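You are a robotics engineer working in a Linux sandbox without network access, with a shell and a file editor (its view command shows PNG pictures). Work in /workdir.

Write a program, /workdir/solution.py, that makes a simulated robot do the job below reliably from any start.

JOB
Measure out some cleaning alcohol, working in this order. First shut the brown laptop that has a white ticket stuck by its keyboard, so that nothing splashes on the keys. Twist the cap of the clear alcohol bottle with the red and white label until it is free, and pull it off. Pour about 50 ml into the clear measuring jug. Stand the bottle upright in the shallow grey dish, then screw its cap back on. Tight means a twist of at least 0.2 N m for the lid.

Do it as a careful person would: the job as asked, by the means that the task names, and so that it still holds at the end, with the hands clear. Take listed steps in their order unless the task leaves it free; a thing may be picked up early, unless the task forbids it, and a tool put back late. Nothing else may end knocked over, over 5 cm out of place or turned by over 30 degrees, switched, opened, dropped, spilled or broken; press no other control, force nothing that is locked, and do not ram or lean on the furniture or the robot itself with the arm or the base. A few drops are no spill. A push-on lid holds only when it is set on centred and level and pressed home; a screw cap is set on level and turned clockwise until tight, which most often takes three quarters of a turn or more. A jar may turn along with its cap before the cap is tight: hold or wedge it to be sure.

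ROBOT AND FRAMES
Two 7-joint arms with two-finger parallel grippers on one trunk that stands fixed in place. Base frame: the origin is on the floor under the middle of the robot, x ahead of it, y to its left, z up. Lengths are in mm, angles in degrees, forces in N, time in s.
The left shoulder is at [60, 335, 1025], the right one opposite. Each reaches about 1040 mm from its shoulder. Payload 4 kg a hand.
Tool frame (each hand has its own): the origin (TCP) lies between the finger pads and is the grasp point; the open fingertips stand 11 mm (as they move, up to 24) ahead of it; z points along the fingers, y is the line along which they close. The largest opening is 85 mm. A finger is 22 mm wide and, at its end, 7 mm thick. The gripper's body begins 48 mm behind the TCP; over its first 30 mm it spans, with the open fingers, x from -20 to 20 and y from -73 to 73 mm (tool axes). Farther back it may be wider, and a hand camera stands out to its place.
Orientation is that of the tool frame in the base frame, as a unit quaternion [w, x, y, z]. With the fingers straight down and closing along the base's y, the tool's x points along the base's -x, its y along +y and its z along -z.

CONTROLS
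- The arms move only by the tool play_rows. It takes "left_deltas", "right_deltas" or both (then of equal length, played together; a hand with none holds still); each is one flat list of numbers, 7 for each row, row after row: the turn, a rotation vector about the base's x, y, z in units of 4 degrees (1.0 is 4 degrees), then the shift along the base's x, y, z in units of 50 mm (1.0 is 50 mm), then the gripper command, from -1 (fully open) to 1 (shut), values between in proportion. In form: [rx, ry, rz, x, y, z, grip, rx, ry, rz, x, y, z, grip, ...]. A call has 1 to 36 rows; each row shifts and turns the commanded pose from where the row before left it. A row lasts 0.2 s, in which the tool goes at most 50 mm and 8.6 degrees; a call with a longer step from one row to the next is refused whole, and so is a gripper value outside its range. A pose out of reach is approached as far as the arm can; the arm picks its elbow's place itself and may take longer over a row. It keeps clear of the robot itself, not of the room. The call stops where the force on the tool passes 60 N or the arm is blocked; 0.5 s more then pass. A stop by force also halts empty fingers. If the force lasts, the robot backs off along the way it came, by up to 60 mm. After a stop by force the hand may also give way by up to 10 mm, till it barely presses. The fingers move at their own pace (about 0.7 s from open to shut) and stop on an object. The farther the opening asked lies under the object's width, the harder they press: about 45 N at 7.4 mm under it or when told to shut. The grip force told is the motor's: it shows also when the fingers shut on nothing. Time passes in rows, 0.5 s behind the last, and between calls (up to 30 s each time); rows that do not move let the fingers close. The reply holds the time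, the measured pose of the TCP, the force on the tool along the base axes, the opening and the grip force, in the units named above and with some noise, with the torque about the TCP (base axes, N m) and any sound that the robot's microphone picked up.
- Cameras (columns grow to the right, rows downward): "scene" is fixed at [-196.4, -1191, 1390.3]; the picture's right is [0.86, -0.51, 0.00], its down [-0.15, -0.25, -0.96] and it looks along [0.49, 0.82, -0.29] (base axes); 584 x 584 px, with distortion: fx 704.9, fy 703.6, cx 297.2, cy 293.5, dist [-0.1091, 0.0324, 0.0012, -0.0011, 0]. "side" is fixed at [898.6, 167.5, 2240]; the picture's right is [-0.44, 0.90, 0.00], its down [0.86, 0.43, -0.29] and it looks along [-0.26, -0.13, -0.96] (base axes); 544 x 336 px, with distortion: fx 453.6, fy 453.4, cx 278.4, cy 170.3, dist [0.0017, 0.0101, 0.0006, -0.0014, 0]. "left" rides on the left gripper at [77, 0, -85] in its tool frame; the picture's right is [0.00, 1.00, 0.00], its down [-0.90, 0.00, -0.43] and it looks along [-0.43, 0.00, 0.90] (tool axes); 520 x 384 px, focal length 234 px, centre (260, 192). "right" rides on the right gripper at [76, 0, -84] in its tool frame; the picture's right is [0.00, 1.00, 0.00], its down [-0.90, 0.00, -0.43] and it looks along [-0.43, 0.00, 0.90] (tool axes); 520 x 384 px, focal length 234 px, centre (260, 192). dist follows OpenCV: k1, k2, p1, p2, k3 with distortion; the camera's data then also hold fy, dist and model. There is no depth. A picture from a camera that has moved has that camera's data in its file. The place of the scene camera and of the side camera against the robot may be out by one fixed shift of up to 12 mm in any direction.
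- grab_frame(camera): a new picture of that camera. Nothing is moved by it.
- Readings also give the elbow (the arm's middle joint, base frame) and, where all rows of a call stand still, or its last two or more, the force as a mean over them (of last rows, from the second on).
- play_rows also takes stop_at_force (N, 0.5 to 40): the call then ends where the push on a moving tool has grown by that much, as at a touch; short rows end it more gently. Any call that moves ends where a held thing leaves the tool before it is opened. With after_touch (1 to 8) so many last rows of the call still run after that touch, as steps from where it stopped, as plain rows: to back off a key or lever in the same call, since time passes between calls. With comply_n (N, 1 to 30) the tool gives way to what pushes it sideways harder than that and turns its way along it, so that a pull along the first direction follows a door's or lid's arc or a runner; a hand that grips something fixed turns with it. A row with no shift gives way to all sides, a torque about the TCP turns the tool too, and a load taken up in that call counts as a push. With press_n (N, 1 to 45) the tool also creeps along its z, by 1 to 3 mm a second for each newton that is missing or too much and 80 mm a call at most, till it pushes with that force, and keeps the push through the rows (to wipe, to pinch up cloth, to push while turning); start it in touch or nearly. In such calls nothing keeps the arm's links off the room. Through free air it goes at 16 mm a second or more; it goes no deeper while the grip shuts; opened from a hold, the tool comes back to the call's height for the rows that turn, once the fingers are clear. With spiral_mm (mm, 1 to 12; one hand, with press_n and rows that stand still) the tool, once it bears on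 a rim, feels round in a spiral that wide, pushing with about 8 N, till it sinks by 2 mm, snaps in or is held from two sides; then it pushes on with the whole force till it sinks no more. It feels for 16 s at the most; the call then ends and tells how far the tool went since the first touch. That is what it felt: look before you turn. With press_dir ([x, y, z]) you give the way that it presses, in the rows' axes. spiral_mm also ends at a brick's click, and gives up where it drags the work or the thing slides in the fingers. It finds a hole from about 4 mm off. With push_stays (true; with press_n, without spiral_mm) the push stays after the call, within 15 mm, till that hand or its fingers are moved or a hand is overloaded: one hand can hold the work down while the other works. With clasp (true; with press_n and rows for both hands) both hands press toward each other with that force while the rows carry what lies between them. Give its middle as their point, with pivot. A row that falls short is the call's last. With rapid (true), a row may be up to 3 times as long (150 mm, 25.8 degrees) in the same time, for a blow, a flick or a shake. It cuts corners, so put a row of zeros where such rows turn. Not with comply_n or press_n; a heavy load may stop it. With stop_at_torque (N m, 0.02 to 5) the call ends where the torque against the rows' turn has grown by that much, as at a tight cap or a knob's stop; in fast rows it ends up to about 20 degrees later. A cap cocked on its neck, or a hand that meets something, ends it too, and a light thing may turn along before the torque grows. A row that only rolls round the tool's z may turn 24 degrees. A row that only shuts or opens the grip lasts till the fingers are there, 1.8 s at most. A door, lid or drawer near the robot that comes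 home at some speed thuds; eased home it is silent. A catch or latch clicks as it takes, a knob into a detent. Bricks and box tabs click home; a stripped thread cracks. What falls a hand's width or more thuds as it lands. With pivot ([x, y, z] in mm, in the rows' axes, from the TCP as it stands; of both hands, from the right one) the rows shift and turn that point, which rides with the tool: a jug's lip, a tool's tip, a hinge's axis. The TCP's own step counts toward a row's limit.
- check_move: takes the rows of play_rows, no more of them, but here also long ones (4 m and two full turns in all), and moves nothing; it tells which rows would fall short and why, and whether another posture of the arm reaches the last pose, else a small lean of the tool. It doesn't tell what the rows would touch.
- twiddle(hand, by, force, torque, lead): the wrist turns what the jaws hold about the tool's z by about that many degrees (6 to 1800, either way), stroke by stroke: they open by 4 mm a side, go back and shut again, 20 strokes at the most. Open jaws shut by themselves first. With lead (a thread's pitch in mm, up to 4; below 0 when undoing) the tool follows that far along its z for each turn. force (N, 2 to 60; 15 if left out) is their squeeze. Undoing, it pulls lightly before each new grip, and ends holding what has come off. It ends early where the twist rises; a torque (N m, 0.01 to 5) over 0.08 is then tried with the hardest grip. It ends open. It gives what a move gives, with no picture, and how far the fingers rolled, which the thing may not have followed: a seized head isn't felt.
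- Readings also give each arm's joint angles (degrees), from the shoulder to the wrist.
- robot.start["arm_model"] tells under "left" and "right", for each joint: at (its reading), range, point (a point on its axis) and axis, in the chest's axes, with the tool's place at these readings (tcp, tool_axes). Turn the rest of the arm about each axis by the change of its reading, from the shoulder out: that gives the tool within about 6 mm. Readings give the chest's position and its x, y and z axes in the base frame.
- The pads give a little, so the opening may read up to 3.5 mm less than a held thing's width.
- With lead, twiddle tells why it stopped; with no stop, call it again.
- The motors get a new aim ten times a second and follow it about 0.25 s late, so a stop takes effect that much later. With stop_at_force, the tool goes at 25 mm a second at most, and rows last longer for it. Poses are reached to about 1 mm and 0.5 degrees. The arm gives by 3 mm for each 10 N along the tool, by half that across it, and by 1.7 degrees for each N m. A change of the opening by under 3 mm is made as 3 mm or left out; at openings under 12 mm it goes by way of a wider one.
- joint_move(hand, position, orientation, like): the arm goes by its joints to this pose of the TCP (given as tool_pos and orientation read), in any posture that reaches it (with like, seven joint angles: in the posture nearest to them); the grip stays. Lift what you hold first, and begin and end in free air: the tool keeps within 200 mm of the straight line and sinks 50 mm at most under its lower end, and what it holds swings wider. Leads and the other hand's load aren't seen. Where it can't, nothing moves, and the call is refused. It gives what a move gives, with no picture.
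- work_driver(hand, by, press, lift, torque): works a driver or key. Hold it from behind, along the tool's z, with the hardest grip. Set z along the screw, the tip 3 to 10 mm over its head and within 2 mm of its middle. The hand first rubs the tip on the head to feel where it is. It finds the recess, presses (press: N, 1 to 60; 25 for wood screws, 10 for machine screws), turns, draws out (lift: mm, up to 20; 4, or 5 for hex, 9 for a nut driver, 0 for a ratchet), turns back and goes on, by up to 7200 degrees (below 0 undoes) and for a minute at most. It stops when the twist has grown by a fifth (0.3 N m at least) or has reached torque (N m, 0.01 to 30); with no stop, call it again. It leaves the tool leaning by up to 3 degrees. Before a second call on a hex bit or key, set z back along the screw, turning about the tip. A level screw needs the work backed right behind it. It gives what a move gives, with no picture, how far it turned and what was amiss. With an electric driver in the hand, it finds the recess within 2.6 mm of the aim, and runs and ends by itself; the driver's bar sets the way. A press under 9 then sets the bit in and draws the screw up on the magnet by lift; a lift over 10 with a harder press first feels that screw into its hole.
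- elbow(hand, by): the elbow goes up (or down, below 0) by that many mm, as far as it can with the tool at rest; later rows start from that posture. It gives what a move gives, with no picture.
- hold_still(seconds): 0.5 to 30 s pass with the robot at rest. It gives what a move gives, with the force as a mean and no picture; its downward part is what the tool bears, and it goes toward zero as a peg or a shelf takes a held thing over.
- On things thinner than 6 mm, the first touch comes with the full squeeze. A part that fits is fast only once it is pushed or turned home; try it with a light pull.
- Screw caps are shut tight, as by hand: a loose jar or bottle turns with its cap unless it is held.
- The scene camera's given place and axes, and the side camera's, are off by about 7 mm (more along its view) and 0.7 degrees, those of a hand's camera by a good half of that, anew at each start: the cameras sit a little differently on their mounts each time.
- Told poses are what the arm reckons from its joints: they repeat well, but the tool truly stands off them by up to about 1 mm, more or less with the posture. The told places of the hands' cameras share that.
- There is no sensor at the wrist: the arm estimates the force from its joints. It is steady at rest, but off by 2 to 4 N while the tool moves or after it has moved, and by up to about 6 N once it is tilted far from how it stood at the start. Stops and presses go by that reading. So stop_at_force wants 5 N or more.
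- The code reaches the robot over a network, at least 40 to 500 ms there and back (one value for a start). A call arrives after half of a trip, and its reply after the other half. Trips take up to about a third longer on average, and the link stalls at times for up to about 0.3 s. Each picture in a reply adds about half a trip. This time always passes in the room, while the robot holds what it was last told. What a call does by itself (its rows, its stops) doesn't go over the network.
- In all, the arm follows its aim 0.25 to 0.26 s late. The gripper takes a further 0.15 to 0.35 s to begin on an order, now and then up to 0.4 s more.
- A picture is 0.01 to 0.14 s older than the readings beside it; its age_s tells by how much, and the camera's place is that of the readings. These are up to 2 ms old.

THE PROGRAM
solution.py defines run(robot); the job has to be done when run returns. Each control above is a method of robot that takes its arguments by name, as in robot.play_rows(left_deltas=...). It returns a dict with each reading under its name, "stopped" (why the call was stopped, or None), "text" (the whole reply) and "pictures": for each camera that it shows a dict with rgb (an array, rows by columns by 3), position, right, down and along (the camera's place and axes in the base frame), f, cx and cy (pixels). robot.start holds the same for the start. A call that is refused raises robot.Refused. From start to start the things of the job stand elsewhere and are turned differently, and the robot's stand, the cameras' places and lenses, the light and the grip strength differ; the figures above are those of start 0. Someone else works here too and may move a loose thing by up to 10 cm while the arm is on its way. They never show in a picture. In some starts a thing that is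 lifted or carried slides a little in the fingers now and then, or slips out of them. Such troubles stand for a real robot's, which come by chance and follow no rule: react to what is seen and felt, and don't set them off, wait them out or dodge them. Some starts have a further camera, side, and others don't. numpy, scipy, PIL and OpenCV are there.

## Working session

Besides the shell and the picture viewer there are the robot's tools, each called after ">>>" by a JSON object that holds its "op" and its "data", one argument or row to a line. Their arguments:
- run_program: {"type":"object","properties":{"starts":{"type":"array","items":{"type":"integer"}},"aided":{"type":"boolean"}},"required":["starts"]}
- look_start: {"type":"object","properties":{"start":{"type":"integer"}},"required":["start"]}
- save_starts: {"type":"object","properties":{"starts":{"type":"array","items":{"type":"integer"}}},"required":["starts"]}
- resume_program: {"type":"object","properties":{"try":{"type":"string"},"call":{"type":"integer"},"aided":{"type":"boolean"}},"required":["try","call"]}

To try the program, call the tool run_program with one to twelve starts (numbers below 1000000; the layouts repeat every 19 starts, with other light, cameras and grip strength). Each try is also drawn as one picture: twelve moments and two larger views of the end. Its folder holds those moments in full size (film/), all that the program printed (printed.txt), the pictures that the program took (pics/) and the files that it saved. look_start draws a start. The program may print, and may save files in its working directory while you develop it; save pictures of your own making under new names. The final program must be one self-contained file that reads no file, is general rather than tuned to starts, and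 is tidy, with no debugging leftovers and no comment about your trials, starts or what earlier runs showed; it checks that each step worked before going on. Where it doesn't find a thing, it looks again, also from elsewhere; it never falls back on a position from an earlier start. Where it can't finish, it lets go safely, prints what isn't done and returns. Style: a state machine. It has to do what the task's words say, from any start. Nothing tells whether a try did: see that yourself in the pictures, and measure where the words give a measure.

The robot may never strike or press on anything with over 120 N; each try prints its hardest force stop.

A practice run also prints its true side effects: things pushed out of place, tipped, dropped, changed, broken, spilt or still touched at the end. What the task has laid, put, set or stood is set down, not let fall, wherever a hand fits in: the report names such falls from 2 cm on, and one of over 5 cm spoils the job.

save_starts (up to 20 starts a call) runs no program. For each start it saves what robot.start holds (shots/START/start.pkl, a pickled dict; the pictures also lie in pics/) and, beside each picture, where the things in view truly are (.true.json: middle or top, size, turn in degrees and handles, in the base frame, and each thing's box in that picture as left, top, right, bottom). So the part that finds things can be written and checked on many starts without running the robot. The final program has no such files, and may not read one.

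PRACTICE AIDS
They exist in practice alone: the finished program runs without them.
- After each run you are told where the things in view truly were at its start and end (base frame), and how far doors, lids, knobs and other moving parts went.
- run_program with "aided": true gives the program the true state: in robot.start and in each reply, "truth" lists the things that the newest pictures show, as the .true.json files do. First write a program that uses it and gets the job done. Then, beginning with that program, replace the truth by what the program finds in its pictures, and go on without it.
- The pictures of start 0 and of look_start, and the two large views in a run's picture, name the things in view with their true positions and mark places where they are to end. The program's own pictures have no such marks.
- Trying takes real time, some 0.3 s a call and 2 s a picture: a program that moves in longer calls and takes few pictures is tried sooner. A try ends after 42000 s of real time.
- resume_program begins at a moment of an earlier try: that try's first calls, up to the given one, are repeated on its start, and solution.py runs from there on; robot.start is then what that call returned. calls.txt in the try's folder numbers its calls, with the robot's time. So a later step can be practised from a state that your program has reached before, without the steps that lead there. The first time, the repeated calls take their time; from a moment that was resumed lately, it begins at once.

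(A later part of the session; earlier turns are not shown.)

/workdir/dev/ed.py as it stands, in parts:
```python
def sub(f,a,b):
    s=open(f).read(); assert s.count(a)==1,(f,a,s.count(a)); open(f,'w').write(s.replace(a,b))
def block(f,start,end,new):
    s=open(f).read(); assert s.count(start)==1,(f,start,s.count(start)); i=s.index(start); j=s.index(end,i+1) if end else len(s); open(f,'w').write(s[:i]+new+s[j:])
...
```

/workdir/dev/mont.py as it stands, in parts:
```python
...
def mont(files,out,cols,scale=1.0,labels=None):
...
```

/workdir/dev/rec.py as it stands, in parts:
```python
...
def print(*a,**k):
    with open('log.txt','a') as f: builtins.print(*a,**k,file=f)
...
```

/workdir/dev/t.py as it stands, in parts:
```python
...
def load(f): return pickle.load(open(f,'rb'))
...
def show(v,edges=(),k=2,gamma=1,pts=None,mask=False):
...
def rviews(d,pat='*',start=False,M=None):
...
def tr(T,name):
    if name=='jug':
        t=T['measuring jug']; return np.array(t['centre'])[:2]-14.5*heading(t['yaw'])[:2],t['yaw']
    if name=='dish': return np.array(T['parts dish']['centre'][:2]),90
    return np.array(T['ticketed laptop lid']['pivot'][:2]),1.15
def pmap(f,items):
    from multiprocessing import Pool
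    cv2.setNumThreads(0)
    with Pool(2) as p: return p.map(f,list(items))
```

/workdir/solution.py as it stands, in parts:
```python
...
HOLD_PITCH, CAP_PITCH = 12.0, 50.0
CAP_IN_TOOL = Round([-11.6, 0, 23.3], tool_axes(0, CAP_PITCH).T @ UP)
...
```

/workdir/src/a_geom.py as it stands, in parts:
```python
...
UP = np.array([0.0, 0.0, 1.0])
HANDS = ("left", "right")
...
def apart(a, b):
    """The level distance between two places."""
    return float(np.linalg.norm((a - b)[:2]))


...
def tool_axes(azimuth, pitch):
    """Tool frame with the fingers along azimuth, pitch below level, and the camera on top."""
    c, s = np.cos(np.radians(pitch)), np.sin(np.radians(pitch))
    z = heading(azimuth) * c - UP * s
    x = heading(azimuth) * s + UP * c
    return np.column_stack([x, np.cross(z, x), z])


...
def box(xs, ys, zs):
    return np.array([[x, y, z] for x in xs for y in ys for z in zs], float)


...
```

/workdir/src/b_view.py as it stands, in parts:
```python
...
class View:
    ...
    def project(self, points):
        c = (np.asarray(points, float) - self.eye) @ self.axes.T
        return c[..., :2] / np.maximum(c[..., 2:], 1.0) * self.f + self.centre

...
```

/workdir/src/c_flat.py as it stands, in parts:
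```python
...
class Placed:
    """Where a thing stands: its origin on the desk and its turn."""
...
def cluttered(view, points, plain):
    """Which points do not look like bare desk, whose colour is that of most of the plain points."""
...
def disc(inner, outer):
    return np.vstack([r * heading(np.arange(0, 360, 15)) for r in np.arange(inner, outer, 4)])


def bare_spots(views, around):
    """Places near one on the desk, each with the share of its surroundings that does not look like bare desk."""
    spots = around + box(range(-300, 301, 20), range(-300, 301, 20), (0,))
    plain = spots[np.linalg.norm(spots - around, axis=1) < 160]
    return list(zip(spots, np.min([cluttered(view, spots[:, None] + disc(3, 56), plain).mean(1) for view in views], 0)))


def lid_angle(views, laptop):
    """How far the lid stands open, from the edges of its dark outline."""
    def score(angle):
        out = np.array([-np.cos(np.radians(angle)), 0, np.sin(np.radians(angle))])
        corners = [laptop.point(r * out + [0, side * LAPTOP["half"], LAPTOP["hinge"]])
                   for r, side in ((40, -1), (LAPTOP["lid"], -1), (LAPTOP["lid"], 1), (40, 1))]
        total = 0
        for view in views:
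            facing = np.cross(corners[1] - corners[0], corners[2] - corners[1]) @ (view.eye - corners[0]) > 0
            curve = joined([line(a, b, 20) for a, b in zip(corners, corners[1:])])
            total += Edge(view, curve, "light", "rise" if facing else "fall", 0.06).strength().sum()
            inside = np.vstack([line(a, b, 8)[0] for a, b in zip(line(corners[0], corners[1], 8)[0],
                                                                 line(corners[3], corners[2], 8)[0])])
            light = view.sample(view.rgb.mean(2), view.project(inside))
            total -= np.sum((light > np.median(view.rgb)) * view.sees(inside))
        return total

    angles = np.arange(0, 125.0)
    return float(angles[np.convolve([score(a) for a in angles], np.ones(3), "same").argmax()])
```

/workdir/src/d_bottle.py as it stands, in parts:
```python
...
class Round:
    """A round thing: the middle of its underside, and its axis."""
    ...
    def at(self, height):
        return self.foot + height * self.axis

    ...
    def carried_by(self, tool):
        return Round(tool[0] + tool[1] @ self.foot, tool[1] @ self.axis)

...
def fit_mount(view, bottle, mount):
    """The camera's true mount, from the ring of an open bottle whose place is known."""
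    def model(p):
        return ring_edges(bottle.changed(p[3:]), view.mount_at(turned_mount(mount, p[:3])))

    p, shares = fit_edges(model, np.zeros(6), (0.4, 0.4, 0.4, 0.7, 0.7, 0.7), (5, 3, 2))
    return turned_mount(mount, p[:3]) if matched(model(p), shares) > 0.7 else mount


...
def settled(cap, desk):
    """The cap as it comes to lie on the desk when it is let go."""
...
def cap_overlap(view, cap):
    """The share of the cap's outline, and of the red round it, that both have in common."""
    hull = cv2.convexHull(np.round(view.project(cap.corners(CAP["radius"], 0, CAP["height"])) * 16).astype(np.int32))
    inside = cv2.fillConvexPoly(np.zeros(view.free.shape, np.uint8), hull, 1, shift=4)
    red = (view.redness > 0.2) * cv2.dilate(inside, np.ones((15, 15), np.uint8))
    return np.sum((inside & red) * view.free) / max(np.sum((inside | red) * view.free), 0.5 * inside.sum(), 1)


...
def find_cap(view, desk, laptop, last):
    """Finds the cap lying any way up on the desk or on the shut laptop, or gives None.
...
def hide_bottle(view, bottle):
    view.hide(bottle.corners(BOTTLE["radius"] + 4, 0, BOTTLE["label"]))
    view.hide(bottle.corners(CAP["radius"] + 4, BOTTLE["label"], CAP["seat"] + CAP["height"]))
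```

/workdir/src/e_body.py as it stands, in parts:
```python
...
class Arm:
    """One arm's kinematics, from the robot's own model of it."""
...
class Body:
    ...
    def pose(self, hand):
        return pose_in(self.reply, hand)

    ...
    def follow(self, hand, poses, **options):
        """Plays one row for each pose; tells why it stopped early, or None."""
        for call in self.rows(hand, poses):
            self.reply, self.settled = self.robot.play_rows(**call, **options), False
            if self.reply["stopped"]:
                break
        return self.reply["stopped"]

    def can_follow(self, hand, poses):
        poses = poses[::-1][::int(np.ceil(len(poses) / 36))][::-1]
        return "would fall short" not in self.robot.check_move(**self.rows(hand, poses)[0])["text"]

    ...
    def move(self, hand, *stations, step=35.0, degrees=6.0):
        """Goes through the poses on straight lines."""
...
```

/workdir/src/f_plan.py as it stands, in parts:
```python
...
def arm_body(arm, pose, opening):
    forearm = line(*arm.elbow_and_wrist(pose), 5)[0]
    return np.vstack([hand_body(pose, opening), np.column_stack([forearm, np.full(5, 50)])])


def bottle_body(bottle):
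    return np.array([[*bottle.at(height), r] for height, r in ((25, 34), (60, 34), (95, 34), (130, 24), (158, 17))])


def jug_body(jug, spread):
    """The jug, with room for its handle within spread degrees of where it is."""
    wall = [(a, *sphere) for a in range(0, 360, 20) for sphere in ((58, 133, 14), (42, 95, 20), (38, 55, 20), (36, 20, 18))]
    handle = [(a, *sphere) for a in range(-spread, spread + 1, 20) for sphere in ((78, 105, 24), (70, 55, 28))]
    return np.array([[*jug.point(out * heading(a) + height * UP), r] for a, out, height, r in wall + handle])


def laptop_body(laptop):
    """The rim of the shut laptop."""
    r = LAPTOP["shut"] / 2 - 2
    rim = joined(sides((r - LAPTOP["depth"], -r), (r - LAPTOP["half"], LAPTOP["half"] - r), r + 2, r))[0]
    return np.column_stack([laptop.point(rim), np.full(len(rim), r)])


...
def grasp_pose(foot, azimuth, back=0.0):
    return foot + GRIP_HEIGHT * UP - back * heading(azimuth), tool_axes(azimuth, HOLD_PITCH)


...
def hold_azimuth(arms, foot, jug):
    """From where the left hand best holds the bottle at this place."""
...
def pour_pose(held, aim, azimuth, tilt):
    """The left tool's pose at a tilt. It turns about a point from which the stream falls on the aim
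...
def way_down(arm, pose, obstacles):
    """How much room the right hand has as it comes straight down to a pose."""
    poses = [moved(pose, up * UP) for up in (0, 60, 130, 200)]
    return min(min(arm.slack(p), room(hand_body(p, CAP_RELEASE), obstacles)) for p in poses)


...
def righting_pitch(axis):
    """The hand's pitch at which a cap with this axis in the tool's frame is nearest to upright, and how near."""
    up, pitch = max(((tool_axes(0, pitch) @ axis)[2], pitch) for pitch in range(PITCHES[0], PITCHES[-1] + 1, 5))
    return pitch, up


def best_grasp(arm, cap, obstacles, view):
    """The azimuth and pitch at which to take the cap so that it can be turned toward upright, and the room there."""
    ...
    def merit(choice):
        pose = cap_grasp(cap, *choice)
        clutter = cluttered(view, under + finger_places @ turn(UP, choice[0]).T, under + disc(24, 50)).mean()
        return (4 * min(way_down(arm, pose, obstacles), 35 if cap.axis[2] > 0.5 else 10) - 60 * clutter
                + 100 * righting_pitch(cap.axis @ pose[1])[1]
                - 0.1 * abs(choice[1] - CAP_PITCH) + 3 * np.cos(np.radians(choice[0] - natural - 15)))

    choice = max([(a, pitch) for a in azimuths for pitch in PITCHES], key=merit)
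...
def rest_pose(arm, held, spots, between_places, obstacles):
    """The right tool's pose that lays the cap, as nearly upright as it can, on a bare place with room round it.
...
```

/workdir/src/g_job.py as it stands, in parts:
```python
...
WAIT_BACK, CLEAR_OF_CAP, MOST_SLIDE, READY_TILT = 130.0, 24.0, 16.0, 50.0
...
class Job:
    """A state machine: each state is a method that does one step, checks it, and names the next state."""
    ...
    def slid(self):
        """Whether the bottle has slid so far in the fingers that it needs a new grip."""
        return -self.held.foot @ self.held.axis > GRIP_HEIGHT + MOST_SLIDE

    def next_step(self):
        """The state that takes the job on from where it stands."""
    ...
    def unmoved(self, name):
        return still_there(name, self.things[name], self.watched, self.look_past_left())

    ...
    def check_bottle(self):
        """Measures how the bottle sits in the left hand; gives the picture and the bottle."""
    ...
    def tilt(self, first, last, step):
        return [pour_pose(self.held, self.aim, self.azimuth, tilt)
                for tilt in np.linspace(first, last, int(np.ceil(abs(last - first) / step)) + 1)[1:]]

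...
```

```bash
cd /workdir; cat dev/log.py dev/dry.py dev/strokes.py dev/mk2.sh dev/lg.sh dev/ed.py dev/t.py
```

```text
def _fmt(o):
    if isinstance(o,Round): return 'R%s lean %.1f'%(o.foot,o.lean())
    if isinstance(o,Placed): return 'P%s %.0f'%(o.origin[:2],o.yaw)
    if isinstance(o,tuple): return _fmt(o[0])+(' m%.2f'%o[1] if isinstance(o[1],float) else '')
    if isinstance(o,(float,np.floating)): return '%.1f'%o
    return str(o)
REC=[None]; DEPTH=[0]
def _logged(name):
    f=globals()[name]
    def g(*a,**k):
        DEPTH[0]+=1
        try: o=f(*a,**k)
        finally: DEPTH[0]-=1
        if DEPTH[0]: return o
        r=REC[0]; ex=''
        T=r.truth
        try:
            b=o[0] if isinstance(o,tuple) else o
            if isinstance(b,Round):
                if 'cap' in name: ex='err %s tilt %s'%(b.at(8)-T['lid']['centre'],T['lid'].get('tilt'))+' intool %s'%b.in_tool(pose_in(r.last,'right')).foot
                else: ex='err %s'%(b.at(84)-T['alcohol bottle']['centre'])
            if isinstance(o,Placed) and a[0]=='jug': ex='err %s'%(o.origin[:2]-np.array(T['measuring jug']['centre'][:2])+14.5*heading(T['measuring jug']['yaw'])[:2])
            if isinstance(o,Placed) and a[0]=='dish': ex='err %s'%(o.origin[:2]-T['parts dish']['centre'][:2])
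        except Exception: pass
        if name=='fit_held' and o: ex+=' intool %s'%o.in_tool(a[0].tool).foot
        print('  #%d'%r.n,name,a[0] if isinstance(a[0],str) else '',_fmt(o),ex); return o
    globals()[name]=g
for _n in 'find_bottle fit_standing fit_with_mount fit_held cap_height liquid_level fit_cap find_cap fit_neck find_shape lid_angle still_there'.split(): _logged(_n)
_Job=Job; _run=run
class Job(_Job):
    def __getattribute__(s,name):
        f=object.__getattribute__(s,name)
        if sys._getframe(1).f_code.co_name=='run' and callable(f):
            r=REC[0]; r.tag=name; print('>',name,'t',r.last['clock'],'real %d'%(time.time()-r.t0),'q',*[np.round(r.last[h+'_joint angles']).astype(int).tolist() for h in HANDS],'low elbows',r.low); r.low=[9999,9999]; JOB[0]=s
        return f
JOB=[None]
def run(robot):
    r=REC[0]=Rec(robot)
    try: _run(r)
    except Exception: print(traceback.format_exc()[-1200:]); builtins.print('CRASH')
    print('> end t',r.last['clock'],'real %d'%(time.time()-r.t0))
def _measure(self):
    t,before=self.tilted,self.level; o=_Job.measure(self)
    print('POUR full %.1f from %.1f tilt %s to %s'%(self.full,before,t,self.level),'held',self.held.foot,self.held.axis.round(3).tolist()); return o
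Job.measure=_measure
def _dry_pour(self):
    self.body.move("left", pour_pose(self.held, self.aim, self.azimuth, 0), step=10)
    stopped=self.body.follow("left", self.tilt(0, 40, 5))
    ok=self.unmoved("jug")
    print('   can pour',self.body.can_follow("left",self.tilt(40,97,5)+self.tilt(97,0,6)))
    self.body.move("left", pour_pose(self.held, self.aim, self.azimuth, 0))
    if not ok: return "go_to_jug"
    self.full=self.level+16.5; self.planned=self.level
    return "measure"
Job.pour=_dry_pour
def _stroke(self,*a,**k):
    o=_Job.stroke(self,*a,**k)
    if self.body.asked['right']<30:
        L=REC[0].last; print('   stroke to az %.0f'%azimuth_of(self.body.pose("right")[1][:, 2]),'Tz',L['right_ft_torque'][2],L['left_ft_torque'][2],'F',L['right_force'],'w',L['right_grip_width'],'elbows',int(L['left_elbow'][2]),int(L['right_elbow'][2]),'q',np.round(L['right_joint angles']).astype(int).tolist())
    return o
Job.stroke=_stroke
#!/bin/bash
cd /workdir; cat src/*.py dev/rec.py "$@" > solution.py
#!/bin/bash
# compact log: states on one line, troubles in full
for d in "$@"; do echo "== $d"; grep -v '^  #\|stroke to\|: force$\|torque grew' runs/$d/log.txt | sed -E 's/ real [0-9]+ q .* low elbows \[([0-9]+), ([0-9]+)\]//; s/^> ([a-z_]+) t ([0-9]+)\.[0-9]/>\1 \2/' | cut -c1-${W:-200} | awk '/^>/{printf "%s ",$0; n=1; next}{if(n)print ""; n=0; print}' | uniq -c | sed 's/^ *1 //' | head -${N:-40}; echo; done
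def sub(f,a,b):
    s=open(f).read(); assert s.count(a)==1,(f,a,s.count(a)); open(f,'w').write(s.replace(a,b))
def block(f,start,end,new):
    s=open(f).read(); assert s.count(start)==1,(f,start,s.count(start)); i=s.index(start); j=s.index(end,i+1) if end else len(s); open(f,'w').write(s[:i]+new+s[j:])
A,B,C,D,E,F,G=['/workdir/src/'+n+'.py' for n in 'a_geom b_view c_flat d_bottle e_body f_plan g_job'.split()]
import os; os.environ["OMP_NUM_THREADS"]="1"; os.environ["OPENBLAS_NUM_THREADS"]="1"
import sys,glob,json,pickle,os,time
sys.path.insert(0,'/workdir/dev')
for _f in sorted(glob.glob('/workdir/src/*.py')): exec(compile(open(_f).read(),_f,'exec'))
from mont import mont
np.set_printoptions(precision=2,suppress=True,linewidth=170)
def load(f): return pickle.load(open(f,'rb'))
def truth(s):
    th={}
    for f in glob.glob(f'/workdir/shots/{s}/pics/*.true.json'):
        for t in json.load(open(f))['things']: th[t['name']]=t
    return th
_M={}
def mount_of(s,h):
    if (s,h) not in _M:
        st=load(f'/workdir/shots/{s}/start.pkl'); m=told_mount(st['pictures'][h],pose_in(st,h))
        e=mount_error([View(st['pictures'][h],pose_in(st,h),85,m)]); _M[s,h]=(m[0]+e,m[1])
    return _M[s,h]
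def sview(s,h):
    st=load(f'/workdir/shots/{s}/start.pkl'); return View(st['pictures'][h],pose_in(st,h),st[h+'_grip_width'],mount_of(s,h))
def pview(f,h,s):
    d=load(f); return View(d['pic'],pose_in(d['last'],h),d['last'][h+'_grip_width'],mount_of(s,h))
def show(v,edges=(),k=2,gamma=1,pts=None,mask=False):
    im=(255*(np.clip(v.rgb,0,255)/255)**gamma).astype(np.uint8)[...,::-1]
    if mask: im=im.copy(); im[v.free<.5]//=2; im[...,0][v.free<.5]+=90
    im=cv2.resize(im,None,fx=k,fy=k,interpolation=cv2.INTER_CUBIC)
    P=[e.points for e in edges if e.view is v]+([pts] if pts is not None else [])
    for p in P:
        for u,w in v.project(p).reshape(-1,2):
            if abs(u)<3000 and abs(w)<3000: cv2.circle(im,(int((u+.5)*k),int((w+.5)*k)),1,(0,255,0),-1)
    return im
def sproj(p,X):
    c=(np.asarray(X,float)-p['position'])@np.array([p['right'],p['down'],p['along']]).T
    K=np.array([[p['f'],0,p['cx']],[0,p['fy'],p['cy']],[0,0,1]])
    return cv2.projectPoints(c.reshape(-1,1,3),np.zeros(3),np.zeros(3),K,np.array(p['dist'],float))[0].reshape(-1,2)
def rundir(s): return sorted(glob.glob(f'/workdir/runs/*_start{s}'))[-1]
def rmounts(d):
    f=d+'/mounts.pk'
    if os.path.exists(f): return load(f)
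    st=load(d+'/start.pkl'); M={}
    for h in HANDS:
        m=told_mount(st['pictures'][h],pose_in(st,h)); e=mount_error([View(st['pictures'][h],pose_in(st,h),85,m)]); M[h]=(m[0]+e,m[1])
    try: pickle.dump(M,open(f,'wb'))
    except OSError: pass
    return M
def rviews(d,pat='*',start=False,M=None):
    M=M or rmounts(d); V=[]; T={}
    if start:
        st=load(d+'/start.pkl')
        V=[View(st['pictures'][h],pose_in(st,h),85,M[h]) for h in HANDS]
    for f in sorted(glob.glob(d+f'/[0-9]{pat}.pkl')):
        h=f[:-4].split('_')[-1]
        if h not in HANDS: continue
        x=load(f); v=View(x['pic'],pose_in(x['last'],h),x['last'][h+'_grip_width'],M[h]); v.truth=x['truth']; v.name=os.path.basename(f)[:-4]; v.last=x['last']; V.append(v)
    return V
def tr(T,name):
    if name=='jug':
        t=T['measuring jug']; return np.array(t['centre'])[:2]-14.5*heading(t['yaw'])[:2],t['yaw']
    if name=='dish': return np.array(T['parts dish']['centre'][:2]),90
    return np.array(T['ticketed laptop lid']['pivot'][:2]),1.15
def pmap(f,items):
    from multiprocessing import Pool
    cv2.setNumThreads(0)
    with Pool(2) as p: return p.map(f,list(items))
```

```bash
cd /workdir; cat dev/rec.py; ls runs/022_start167 | head -100; cat dev/mont.py
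```

```text
import pickle, time, sys
np.set_printoptions(precision=1, suppress=True, linewidth=170)
import builtins, traceback
def print(*a,**k):
    with open('log.txt','a') as f: builtins.print(*a,**k,file=f)
class Rec:
    """records every picture with readings and truth"""
    def __init__(s, robot):
        s.r=robot; s.start=robot.start; s.Refused=robot.Refused; s.last=robot.start; s.truth={}; s.n=0; s.low=[9999,9999]; s.tag='x'; s.t0=time.time()
        s.note(robot.start)
        if 'pictures' in s.start: pickle.dump({k:v for k,v in s.start.items()},open('start.pkl','wb'))
    def note(s,o):
        if 'left_tool_pos' in o: s.last=o; s.low=[min(a,int(o[h+'_elbow'][2])) for a,h in zip(s.low,HANDS)]
        for t in o.get('truth') or []: s.truth[t['name']]=t
    def __getattr__(s,name):
        def f(**kw):
            try: o=getattr(s.r,name)(**kw)
            except s.Refused as e: print('REFUSED',name,e); raise
            s.note(o)
            extra=[l for l in o['text'].split('\n') if not l.startswith(('left','right','chest','clock','taken','every row','stops so far'))]
            if [l for l in extra if 'lasted' not in l] or 'would fall short' in o['text']: print('   [%s] %s'%(name,(' | '.join(extra) or o['text']).replace('; the commanded pose now lies on the row\'s line, as far along as the tool got','').replace('the force on the tool changed by as much as was asked','force')[:260]))
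            if name=='grab_frame':
                s.n+=1; c=kw['camera']
                pickle.dump(dict(pic=o['pictures'][c],truth=dict(s.truth),last={k:v for k,v in s.last.items() if k not in('pictures','truth')}),open('%03d_%s_%s.pkl'%(s.n,s.tag,c),'wb'))
            return o
        return f
    def show(s,h,tag=''):
        o=s.last; print(tag,'t',o['clock'],'real %d'%(time.time()-s.t0),h,o[h+'_tool_pos'],'F',o[h+'_force'],'T',o[h+'_ft_torque'],'w',o[h+'_grip_width'],o[h+'_gripper_force'],'q',np.round(o[h+'_joint angles']).astype(int).tolist(),'elb',int(o[h+'_elbow'][2]))
001_survey_left.pkl
002_survey_right.pkl
003_survey_right.pkl
004_shut_lid_left.pkl
005_go_to_bottle_left.pkl
006_take_bottle_left.pkl
007_take_bottle_left.pkl
008_take_bottle_left.pkl
009_take_bottle_left.pkl
010_uncap_left.pkl
011_uncap_right.pkl
012_uncap_left.pkl
013_uncap_left.pkl
014_uncap_left.pkl
015_uncap_left.pkl
016_uncap_right.pkl
017_go_to_jug_right.pkl
018_go_to_jug_left.pkl
019_pour_right.pkl
020_measure_left.pkl
021_go_to_dish_left.pkl
022_go_to_dish_right.pkl
023_stand_bottle_left.pkl
024_stand_bottle_right.pkl
025_stand_bottle_left.pkl
026_stand_bottle_left.pkl
027_fetch_cap_right.pkl
028_search_cap_right.pkl
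029_fetch_cap_right.pkl
030_put_cap_down_right.pkl
031_fetch_cap_right.pkl
032_set_cap_left.pkl
033_set_cap_right.pkl
034_set_cap_left.pkl
035_set_cap_left.pkl
036_set_cap_left.pkl
037_set_cap_left.pkl
038_set_cap_left.pkl
039_set_cap_left.pkl
040_go_to_bottle_left.pkl
041_take_bottle_left.pkl
042_take_bottle_left.pkl
043_take_bottle_left.pkl
044_take_bottle_left.pkl
045_set_cap_left.pkl
046_set_cap_right.pkl
047_set_cap_left.pkl
048_set_cap_left.pkl
049_set_cap_left.pkl
050_set_cap_left.pkl
051_set_cap_left.pkl
052_set_cap_left.pkl
053_go_to_bottle_left.pkl
054_take_bottle_left.pkl
055_take_bottle_left.pkl
056_take_bottle_left.pkl
057_take_bottle_left.pkl
058_set_cap_left.pkl
059_set_cap_right.pkl
060_set_cap_left.pkl
061_set_cap_left.pkl
062_set_cap_left.pkl
063_set_cap_left.pkl
064_set_cap_left.pkl
065_set_cap_left.pkl
066_go_to_bottle_left.pkl
067_take_bottle_left.pkl
068_take_bottle_left.pkl
069_take_bottle_left.pkl
070_take_bottle_left.pkl
071_set_cap_left.pkl
072_set_cap_right.pkl
073_set_cap_left.pkl
074_set_cap_left.pkl
075_set_cap_left.pkl
076_set_cap_left.pkl
077_set_cap_left.pkl
078_set_cap_left.pkl
079_set_cap_left.pkl
080_go_to_bottle_left.pkl
081_take_bottle_left.pkl
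082_take_bottle_left.pkl
083_take_bottle_left.pkl
084_take_bottle_left.pkl
085_set_cap_left.pkl
086_set_cap_right.pkl
087_set_cap_left.pkl
088_set_cap_left.pkl
089_set_cap_left.pkl
090_set_cap_left.pkl
091_set_cap_left.pkl
092_set_cap_left.pkl
093_set_cap_left.pkl
094_go_to_bottle_left.pkl
095_take_bottle_left.pkl
096_take_bottle_left.pkl
097_take_bottle_left.pkl
098_take_bottle_left.pkl
099_set_cap_left.pkl
100_set_cap_right.pkl
import sys,cv2,numpy as np
def mont(files,out,cols,scale=1.0,labels=None):
    ims=[cv2.imread(f) if isinstance(f,str) else f for f in files]
    ims=[cv2.resize(i,None,fx=scale,fy=scale,interpolation=cv2.INTER_AREA if scale<1 else cv2.INTER_CUBIC) for i in ims]
    h=max(i.shape[0] for i in ims);w=max(i.shape[1] for i in ims)
    rows=(len(ims)+cols-1)//cols
    M=np.zeros((rows*h,cols*w,3),np.uint8)
    for k,i in enumerate(ims):
        i=i.copy()
        lab=labels[k] if labels else (files[k].split('/')[-1] if isinstance(files[k],str) else str(k))
        cv2.putText(i,str(lab),(3,14),0,0.5,(0,255,255),1)
        M[k//cols*h:k//cols*h+i.shape[0],k%cols*w:k%cols*w+i.shape[1]]=i
    cv2.imwrite(out,M)
if __name__=='__main__':
    mont(sys.argv[4:],sys.argv[1],int(sys.argv[2]),float(sys.argv[3]))
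```

```bash
cd /workdir; cat > /tmp/t1.py <<'E'
exec(open('/workdir/dev/t.py').read())
def job(d):
    out=[]
    V=rviews(d,'*fetch_cap_right')+rviews(d,'*search_cap_right')+rviews(d,'*put_cap_down_right')
    for v in V[:14]:
        T=v.truth
        if 'lid' not in T: continue
        hinge=T['ticketed laptop lid']['pivot']; lap=Placed(hinge[0],hinge[1],760,1.15)
        t=time.time(); c=find_cap(v,760,lap,Round((0,0,0)))
        L=T['lid']
        out.append((d.split('/')[-1],v.name,L['centre'],L.get('tilt'),None if c is None else (np.round(c.at(8)-L['centre'],1),c.axis.round(2),round(cap_overlap(v,c),2)),round(time.time()-t,2)))
    return out
for o in pmap(job,sorted(glob.glob('/workdir/runs/02[02]_*')+glob.glob('/workdir/runs/017_*'))):
    for x in o: print(*x)
E
python3 /tmp/t1.py
```

```text
017_start143 030_fetch_cap_right [611.0, -121.0, 768.0] 0 (array([-0.4, -0. ,  0.1]), array([-0.,  0.,  1.]), np.float32(0.92)) 0.47
017_start143 017_put_cap_down_right [611.0, -121.0, 768.0] 0 (array([-0.4,  0.2,  0.1]), array([-0.,  0.,  1.]), np.float32(0.93)) 0.47
017_start145 028_fetch_cap_right [435.0, -181.0, 768.0] 0 (array([ 0.6, -2.2,  0.1]), array([0., 0., 1.]), np.float32(0.92)) 0.55
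017_start145 030_fetch_cap_right [435.0, -181.0, 768.0] 0 (array([ 0.7, -2.2,  0.1]), array([-0.,  0.,  1.]), np.float32(0.93)) 0.53
017_start145 029_search_cap_right [435.0, -181.0, 768.0] 0 (array([-1.1, -4.8, -0.1]), array([-0.,  0.,  1.]), np.float32(0.94)) 0.55
017_start145 017_put_cap_down_right [435.0, -181.0, 768.0] 0 (array([-1.3,  0.8, -0.1]), array([0., 0., 1.]), np.float32(0.94)) 0.48
017_start150 030_fetch_cap_right [579.0, -171.0, 768.0] 0 (array([ 0.3, -0.8,  0.2]), array([0., 0., 1.]), np.float32(0.94)) 0.5
017_start150 017_put_cap_down_right [579.0, -171.0, 768.0] 0 (array([ 0.4, -0.5,  0.2]), array([-0.,  0.,  1.]), np.float32(0.94)) 0.51
020_start146 030_fetch_cap_right [594.0, -427.0, 768.0] 0 (array([-0.9, -0.8,  0.4]), array([-0.,  0.,  1.]), np.float32(0.91)) 0.46
020_start146 017_put_cap_down_right [594.0, -427.0, 768.0] 0 (array([-0.8, -0.7,  0.4]), array([-0.,  0.,  1.]), np.float32(0.91)) 0.49
020_start153 030_fetch_cap_right [881.0, -379.0, 768.0] 0 (array([0.7, 0.5, 0.2]), array([-0.,  0.,  1.]), np.float32(0.92)) 0.51
020_start153 017_put_cap_down_right [881.0, -379.0, 768.0] 0 (array([0.9, 0.8, 0.2]), array([-0.,  0.,  1.]), np.float32(0.92)) 0.46
020_start160 030_fetch_cap_right [491.0, -317.0, 768.0] 0 (array([0.2, 0.2, 0.1]), array([0., 0., 1.]), np.float32(0.92)) 0.47
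020_start160 017_put_cap_down_right [491.0, -317.0, 768.0] 0 (array([0.2, 0.5, 0. ]), array([-0.,  0.,  1.]), np.float32(0.94)) 0.48
022_start158 028_fetch_cap_right [595.0, -131.0, 768.0] 0 (array([-0.3, -2.7,  0.2]), array([0., 0., 1.]), np.float32(0.91)) 0.48
022_start158 017_put_cap_down_right [595.0, -131.0, 768.0] 0 (array([-0.1, -2.7,  0.1]), array([-0.,  0.,  1.]), np.float32(0.91)) 0.5
022_start159 028_fetch_cap_right [580.0, -296.0, 768.0] 0 (array([-0.9, -0.1,  0.1]), array([0., 0., 1.]), np.float32(0.95)) 0.47
022_start159 017_put_cap_down_right [580.0, -296.0, 768.0] 0 (array([-1.1, -0.1,  0.1]), array([-0.,  0.,  1.]), np.float32(0.95)) 0.48
022_start161 017_put_cap_down_right [506.0, -240.0, 768.0] 0 (array([-1. , -0.4,  0.1]), array([-0.,  0.,  1.]), np.float32(0.9)) 0.47
022_start165 028_fetch_cap_right [589.0, -431.0, 768.0] 0 (array([-1. ,  0.3,  0.2]), array([0., 0., 1.]), np.float32(0.93)) 0.45
022_start165 017_put_cap_down_right [589.0, -431.0, 768.0] 0 (array([-1. ,  0.2,  0.1]), array([0., 0., 1.]), np.float32(0.94)) 0.48
022_start166 028_fetch_cap_right [511.0, -205.0, 768.0] 0 (array([-1.8,  1.2,  0.2]), array([-0.,  0.,  1.]), np.float32(0.93)) 0.49
022_start166 017_put_cap_down_right [511.0, -205.0, 768.0] 0 (array([-1.8,  0.9,  0.1]), array([0., 0., 1.]), np.float32(0.93)) 0.45
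022_start167 027_fetch_cap_right [923.0, -164.0, 768.0] 180 None 0.51
022_start167 029_fetch_cap_right [923.0, -164.0, 768.0] 180 (array([-0.9, -0.7,  0.6]), array([-0., -0., -1.]), np.float32(0.91)) 0.49
022_start167 031_fetch_cap_right [558.0, -154.0, 768.0] 180 (array([-1. ,  0.5,  0.4]), array([-0., -0., -1.]), np.float32(0.91)) 0.48
022_start167 152_fetch_cap_right [518.0, -155.0, 768.0] 180 (array([-1.6, -0.7,  0.4]), array([ 0., -0., -1.]), np.float32(0.92)) 0.5
022_start167 028_search_cap_right [923.0, -164.0, 768.0] 180 (array([-3.2,  3.5,  0.1]), array([-0., -0., -1.]), np.float32(0.92)) 0.47
022_start167 030_put_cap_down_right [558.0, -154.0, 768.0] 180 (array([-0.4, -0.5,  0.6]), array([ 0., -0., -1.]), np.float32(0.94)) 0.5
022_start167 151_put_cap_down_right [518.0, -155.0, 768.0] 180 (array([-2.2, -0.1, -0. ]), array([-0., -0., -1.]), np.float32(0.96)) 0.5
022_start168 027_fetch_cap_right [643.0, -3.0, 782.0] 26 (array([-15.1,  38.3, -14.1]), array([ 0., -0., -1.]), np.float32(0.96)) 0.46
022_start168 028_search_cap_right [643.0, -3.0, 782.0] 26 (array([-14.4,  38.8, -13.9]), array([-0., -0., -1.]), np.float32(0.9)) 0.61
022_start172 028_fetch_cap_right [869.0, -397.0, 768.0] 0 (array([-0.2,  0.8,  0.2]), array([0., 0., 1.]), np.float32(0.94)) 0.48
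022_start172 017_put_cap_down_right [869.0, -397.0, 768.0] 0 (array([0. , 0.8, 0.2]), array([-0.,  0.,  1.]), np.float32(0.95)) 0.48
```

```bash
cd /workdir; python3 - <<'E'
exec(open('/workdir/dev/ed.py').read())
sub(D,"(0.4, 0.4, 0.4, 0.7, 0.7, 0.7)","(0.4, 0.4, 0.4, 1.2, 1.2, 1.2)")
E
cat > dev/dry.py <<'E'
def _dry_pour(self):
    body = self.body
    body.move("left", pour_pose(self.held, self.aim, self.azimuth, 0), *self.tilt(0, READY_TILT, 5), step=20)
    self.check_bottle()
    if self.slid() or not self.unmoved("jug"):
        body.move("left", *self.tilt(READY_TILT, 0, 5), step=20)
        return self.next_step()
    ok=body.can_follow("left",self.tilt(READY_TILT,97,5)+self.tilt(97,0,6))
    if not ok: print('   CANNOT POUR')
    body.follow("left", self.tilt(READY_TILT, 0, 6))
    self.full=self.level+16.8; self.planned=None; self.tilted=90
    return "measure"
Job.pour=_dry_pour
E
cat > /tmp/t2.py <<'E'
exec(open('/workdir/dev/t.py').read())
def job(d):
    st=load(d+'/start.pkl'); chest=np.array(st['chest position']); arms={h:Arm(st['arm_model'][h],chest) for h in HANDS}
    V=rviews(d,'*survey*'); T=V[-1].truth
    dish=Placed(*tr(T,'dish')[0],760,90); jug=Placed(*tr(T,'jug')[0],760,tr(T,'jug')[1]); lap=Placed(*tr(T,'lap')[0],760,1.15)
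    b=Round([*T['alcohol bottle']['centre'][:2],760])
    for v in V: hide_bottle(v,b)
    t=time.time(); spots=bare_spots(V,dish.origin); t1=time.time()-t
    az=hold_azimuth(arms,b.foot,jug)
    coming=[arm_body(arms['left'],grasp_pose(f,hold_azimuth(arms,f,jug),back),85) for f in (b.foot,dish.origin) for back in (0,130)]
    obs=np.vstack([jug_body(jug,20),laptop_body(lap),bottle_body(b),bottle_body(Round(dish.origin)),*coming])
    res=[]
    for held in (CAP_IN_TOOL,Round(CAP_IN_TOOL.foot,tool_axes(0,30).T@-UP),Round(CAP_IN_TOOL.foot,tool_axes(0,120).T@-UP)):
        t=time.time(); p=rest_pose(arms['right'],held,spots,(b.foot,dish.origin),obs); 
        cap=settled(held.carried_by(p),760)
        cl=min(spots,key=lambda s:apart(s[0],cap.at(8)))[1]
        t2=time.time()-t; t=time.time()
        g=best_grasp(arms['right'],cap,obs,V[-1])
        res.append('%s ax%s cl %.2f free %.0f (%.1fs) -> az %.0f p %d room %.0f (%.1fs)'%((cap.at(8)-dish.origin)[:2].round(),cap.axis.round(1),cl,way_down(arms['right'],p,obs),t2,*g[0],g[1],time.time()-t))
        if held is CAP_IN_TOOL: pt=cap.foot
    im=show(V[-1],k=1)
    for s,c in spots:
        u,w=V[-1].project(s)
        if c<0.02: cv2.circle(im,(int(u),int(w)),1,(0,255,0),-1)
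    u,w=V[-1].project(pt); cv2.circle(im,(int(u),int(w)),4,(0,0,255),-1)
    return d[-3:],t1,res,im
R=pmap(job,sorted(glob.glob('/workdir/runs/022_*')))
for r in R: print(r[0],'%.1f'%r[1],*r[2],sep='\n   ')
mont([r[3] for r in R[:6]],'/workdir/view/a.png',3)
E
python3 /tmp/t2.py
```

```text
158
   0.2
   [-200.  -60.] ax[0. 0. 1.] cl 0.00 free 35 (1.2s) -> az 65 p 50 room 37 (0.2s)
   [-260. -220.] ax[-0.2 -1.  -0. ] cl 0.00 free 37 (1.2s) -> az 80 p 30 room 43 (0.1s)
   [-240. -220.] ax[ 0.2  1.  -0. ] cl 0.00 free 25 (2.2s) -> az 260 p 40 room 13 (0.1s)
159
   0.2
   [-120. -100.] ax[0. 0. 1.] cl 0.01 free 38 (1.3s) -> az 85 p 50 room 39 (0.2s)
   [-200. -280.] ax[-0.4 -0.9 -0. ] cl 0.00 free 46 (0.9s) -> az 68 p 30 room 103 (0.1s)
   [-200. -260.] ax[ 0.3  0.9 -0. ] cl 0.00 free 97 (2.2s) -> az 70 p 120 room 34 (0.1s)
161
   0.1
   [-260.  -40.] ax[0. 0. 1.] cl 0.00 free 46 (1.2s) -> az -36 p 50 room 46 (0.2s)
   [-260.  -20.] ax[-0.8  0.5 -0. ] cl 0.01 free -14 (1.1s) -> az 327 p 30 room 44 (0.1s)
   [-100. -300.] ax[ 0.5  0.8 -0. ] cl 0.06 free 26 (2.3s) -> az 57 p 70 room 5 (0.1s)
165
   0.1
   [-260. -260.] ax[0. 0. 1.] cl 0.00 free 33 (1.2s) -> az 19 p 50 room 42 (0.2s)
   [-260. -300.] ax[-0.8 -0.6 -0. ] cl 0.00 free -18 (0.5s) -> az 40 p 30 room 84 (0.1s)
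   [-260. -300.] ax[ 0.8  0.6 -0. ] cl 0.00 free 93 (2.3s) -> az 40 p 90 room 15 (0.1s)
166
   0.1
   [-120.  -60.] ax[0. 0. 1.] cl 0.00 free 35 (1.2s) -> az 6 p 70 room 38 (0.2s)
   [ -80. -300.] ax[-0.6 -0.8 -0. ] cl 0.00 free 51 (1.7s) -> az 55 p 30 room 24 (0.1s)
   [ -60. -300.] ax[ 0.6  0.8 -0. ] cl 0.00 free 38 (2.2s) -> az 55 p 120 room 47 (0.1s)
167
   0.2
   [-240. -300.] ax[0. 0. 1.] cl 0.00 free 33 (1.2s) -> az -100 p 120 room 33 (0.2s)
   [-260. -280.] ax[-0.4  0.9 -0. ] cl 0.01 free 9 (1.0s) -> az 291 p 30 room 13 (0.1s)
   [-120. -120.] ax[ 0.8  0.6 -0. ] cl 0.03 free -35 (2.2s) -> az 34 p 105 room -12 (0.1s)
168
   0.1
   [-200.   80.] ax[0. 0. 1.] cl 0.00 free 70 (1.3s) -> az 53 p 50 room 70 (0.2s)
   [-260.    0.] ax[-1.   0.2 -0. ] cl 0.00 free 16 (2.0s) -> az 349 p 30 room 64 (0.1s)
   [-220.    0.] ax[ 1.  -0.2 -0. ] cl 0.00 free 89 (2.3s) -> az -13 p 105 room 18 (0.1s)
172
   0.1
   [  20. -160.] ax[0. 0. 1.] cl 0.00 free 32 (1.3s) -> az 26 p 50 room 45 (0.2s)
   [-280.  -20.] ax[-0.8  0.6 -0. ] cl 0.04 free -18 (0.5s) -> az 325 p 30 room 24 (0.1s)
   [-280.  -20.] ax[ 0.8 -0.6 -0. ] cl 0.04 free 30 (2.3s) -> az -35 p 50 room 13 (0.1s)
```

View /workdir/view/a.png

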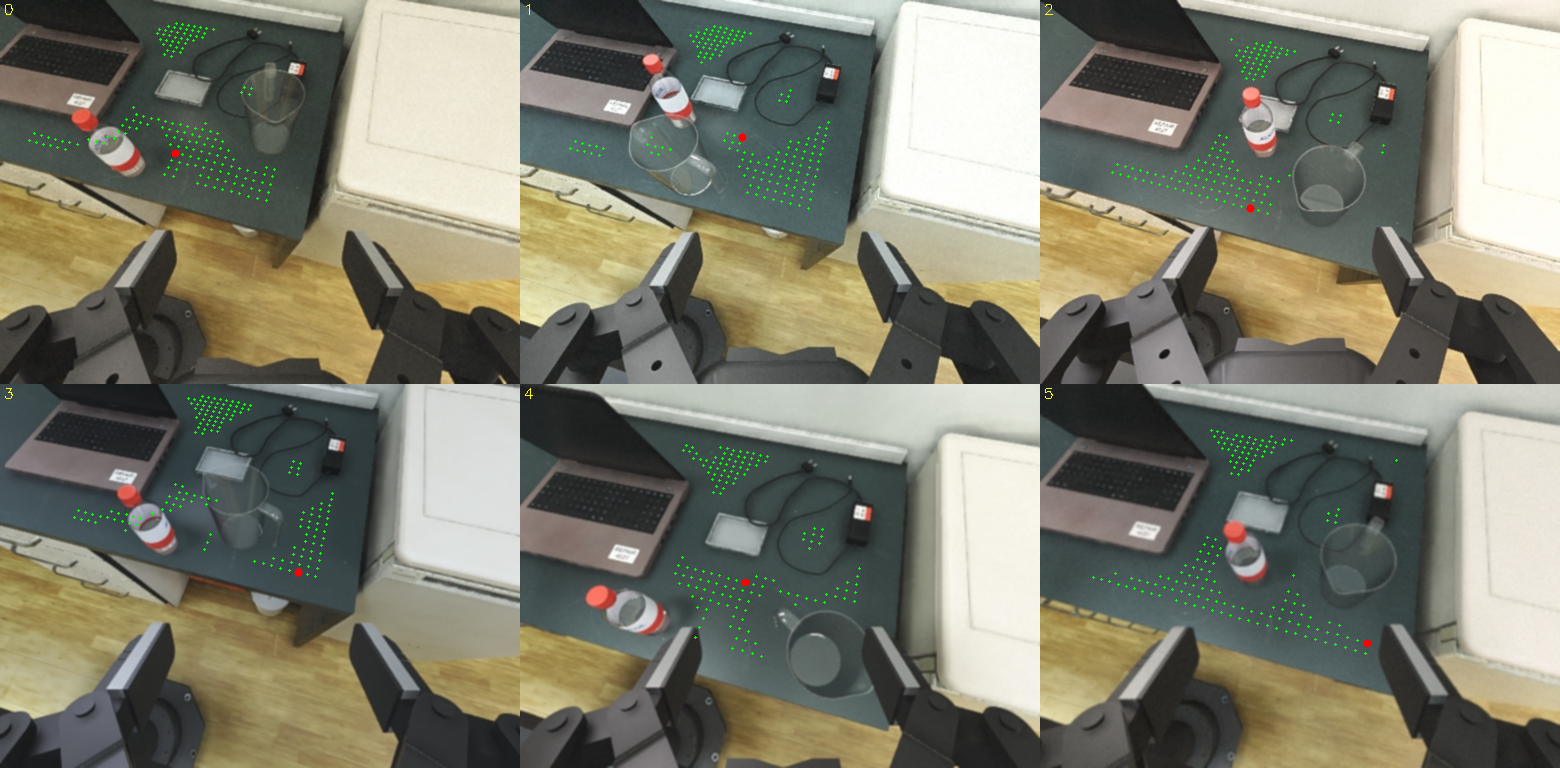

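```bash
cd /workdir; python3 - <<'E'
exec(open('/workdir/dev/ed.py').read())
block(C,"def bare_spots","def lid_angle",'''def bare_spots(views, around):
    """Places near one on the desk, each with the share of its surroundings that does not look like bare desk."""
    spots = around + box(range(-300, 301, 20), range(-300, 301, 20), (0,))
    plain = spots[np.linalg.norm(spots - around, axis=1) < 160]
    near, far = (np.min([cluttered(view, spots[:, None] + ring, plain).mean(1) for view in views], 0)
                 for ring in (disc(3, 56), disc(90, 130)))
    return list(zip(spots, near + 0.15 * far))


''')
sub(F,'''        return (4 * min(way_down(arm, pose, obstacles), 35 if cap.axis[2] > 0.5 else 10) - 60 * clutter
                + 100 * righting_pitch(cap.axis @ pose[1])[1]
                - 0.1 * abs(choice[1] - CAP_PITCH) + 3 * np.cos(np.radians(choice[0] - natural - 15)))
''','''        free = way_down(arm, pose, obstacles)
        ease = min(free, 35) - 0.6 * abs(choice[1] - CAP_PITCH) + 8 * np.cos(np.radians(choice[0] - natural - 15))
        return (4 * min(free, 10) - 60 * clutter + 100 * righting_pitch(cap.axis @ pose[1])[1]
                + ease * (1 if cap.axis[2] > 0.5 else 0.2))
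''')
E
python3 /tmp/t2.py
```

```text
158
   0.2
   [-180. -120.] ax[0. 0. 1.] cl 0.00 free 37 (1.2s) -> az 29 p 50 room 37 (0.2s)
   [-260. -220.] ax[-0.2 -1.  -0. ] cl 0.05 free 37 (1.2s) -> az 80 p 30 room 43 (0.1s)
   [-240. -220.] ax[ 0.2  1.  -0. ] cl 0.04 free 25 (2.2s) -> az 260 p 40 room 13 (0.1s)
159
   0.3
   [-180. -220.] ax[0. 0. 1.] cl 0.00 free 40 (1.2s) -> az 14 p 50 room 41 (0.2s)
   [-200. -280.] ax[-0.4 -0.9 -0. ] cl 0.02 free 46 (0.9s) -> az 68 p 30 room 103 (0.1s)
   [-180. -260.] ax[ 0.3  0.9 -0. ] cl 0.00 free 95 (2.2s) -> az 70 p 120 room 48 (0.0s)
161
   0.3
   [-240.   20.] ax[0. 0. 1.] cl 0.05 free 31 (1.2s) -> az -14 p 50 room 33 (0.2s)
   [-260.  -20.] ax[-0.8  0.5 -0. ] cl 0.06 free -14 (1.1s) -> az 327 p 30 room 44 (0.1s)
   [-100. -300.] ax[ 0.5  0.8 -0. ] cl 0.12 free 26 (2.2s) -> az 57 p 70 room 5 (0.1s)
165
   0.2
   [-160. -260.] ax[0. 0. 1.] cl 0.01 free 34 (1.2s) -> az 66 p 50 room 33 (0.2s)
   [-260. -300.] ax[-0.8 -0.6 -0. ] cl 0.08 free -18 (0.5s) -> az 40 p 30 room 84 (0.1s)
   [-180. -300.] ax[ 0.5  0.9 -0. ] cl 0.03 free 80 (2.3s) -> az 62 p 105 room 10 (0.1s)
166
   0.3
   [-120.  -60.] ax[0. 0. 1.] cl 0.05 free 35 (1.3s) -> az -24 p 50 room 30 (0.2s)
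   [ -80. -300.] ax[-0.6 -0.8 -0. ] cl 0.05 free 51 (1.8s) -> az 55 p 30 room 24 (0.1s)
   [ -60. -300.] ax[ 0.6  0.8 -0. ] cl 0.05 free 38 (2.3s) -> az 55 p 120 room 47 (0.1s)
167
   0.3
   [-240. -300.] ax[0. 0. 1.] cl 0.08 free 33 (1.3s) -> az 80 p 50 room 26 (0.2s)
   [-260. -280.] ax[-0.4  0.9 -0. ] cl 0.10 free 9 (1.0s) -> az 291 p 30 room 13 (0.1s)
   [-120. -120.] ax[ 0.8  0.6 -0. ] cl 0.08 free -35 (2.3s) -> az 34 p 105 room -12 (0.1s)
168
   0.2
   [-200.   60.] ax[0. 0. 1.] cl 0.01 free 77 (1.3s) -> az 51 p 50 room 77 (0.2s)
   [-260.  -40.] ax[-0.1 -1.  -0. ] cl 0.04 free 48 (2.0s) -> az 85 p 30 room 16 (0.1s)
   [-200.  -20.] ax[ 1.  -0.3 -0. ] cl 0.02 free 77 (2.3s) -> az -16 p 105 room 20 (0.1s)
172
   0.2
   [-120. -300.] ax[0. 0. 1.] cl 0.04 free 47 (1.3s) -> az 29 p 50 room 39 (0.2s)
   [-280.  -20.] ax[-0.8  0.6 -0. ] cl 0.12 free -18 (0.5s) -> az 325 p 30 room 24 (0.1s)
   [-280.  -20.] ax[ 0.8 -0.6 -0. ] cl 0.12 free 30 (2.3s) -> az -35 p 50 room 13 (0.1s)
```

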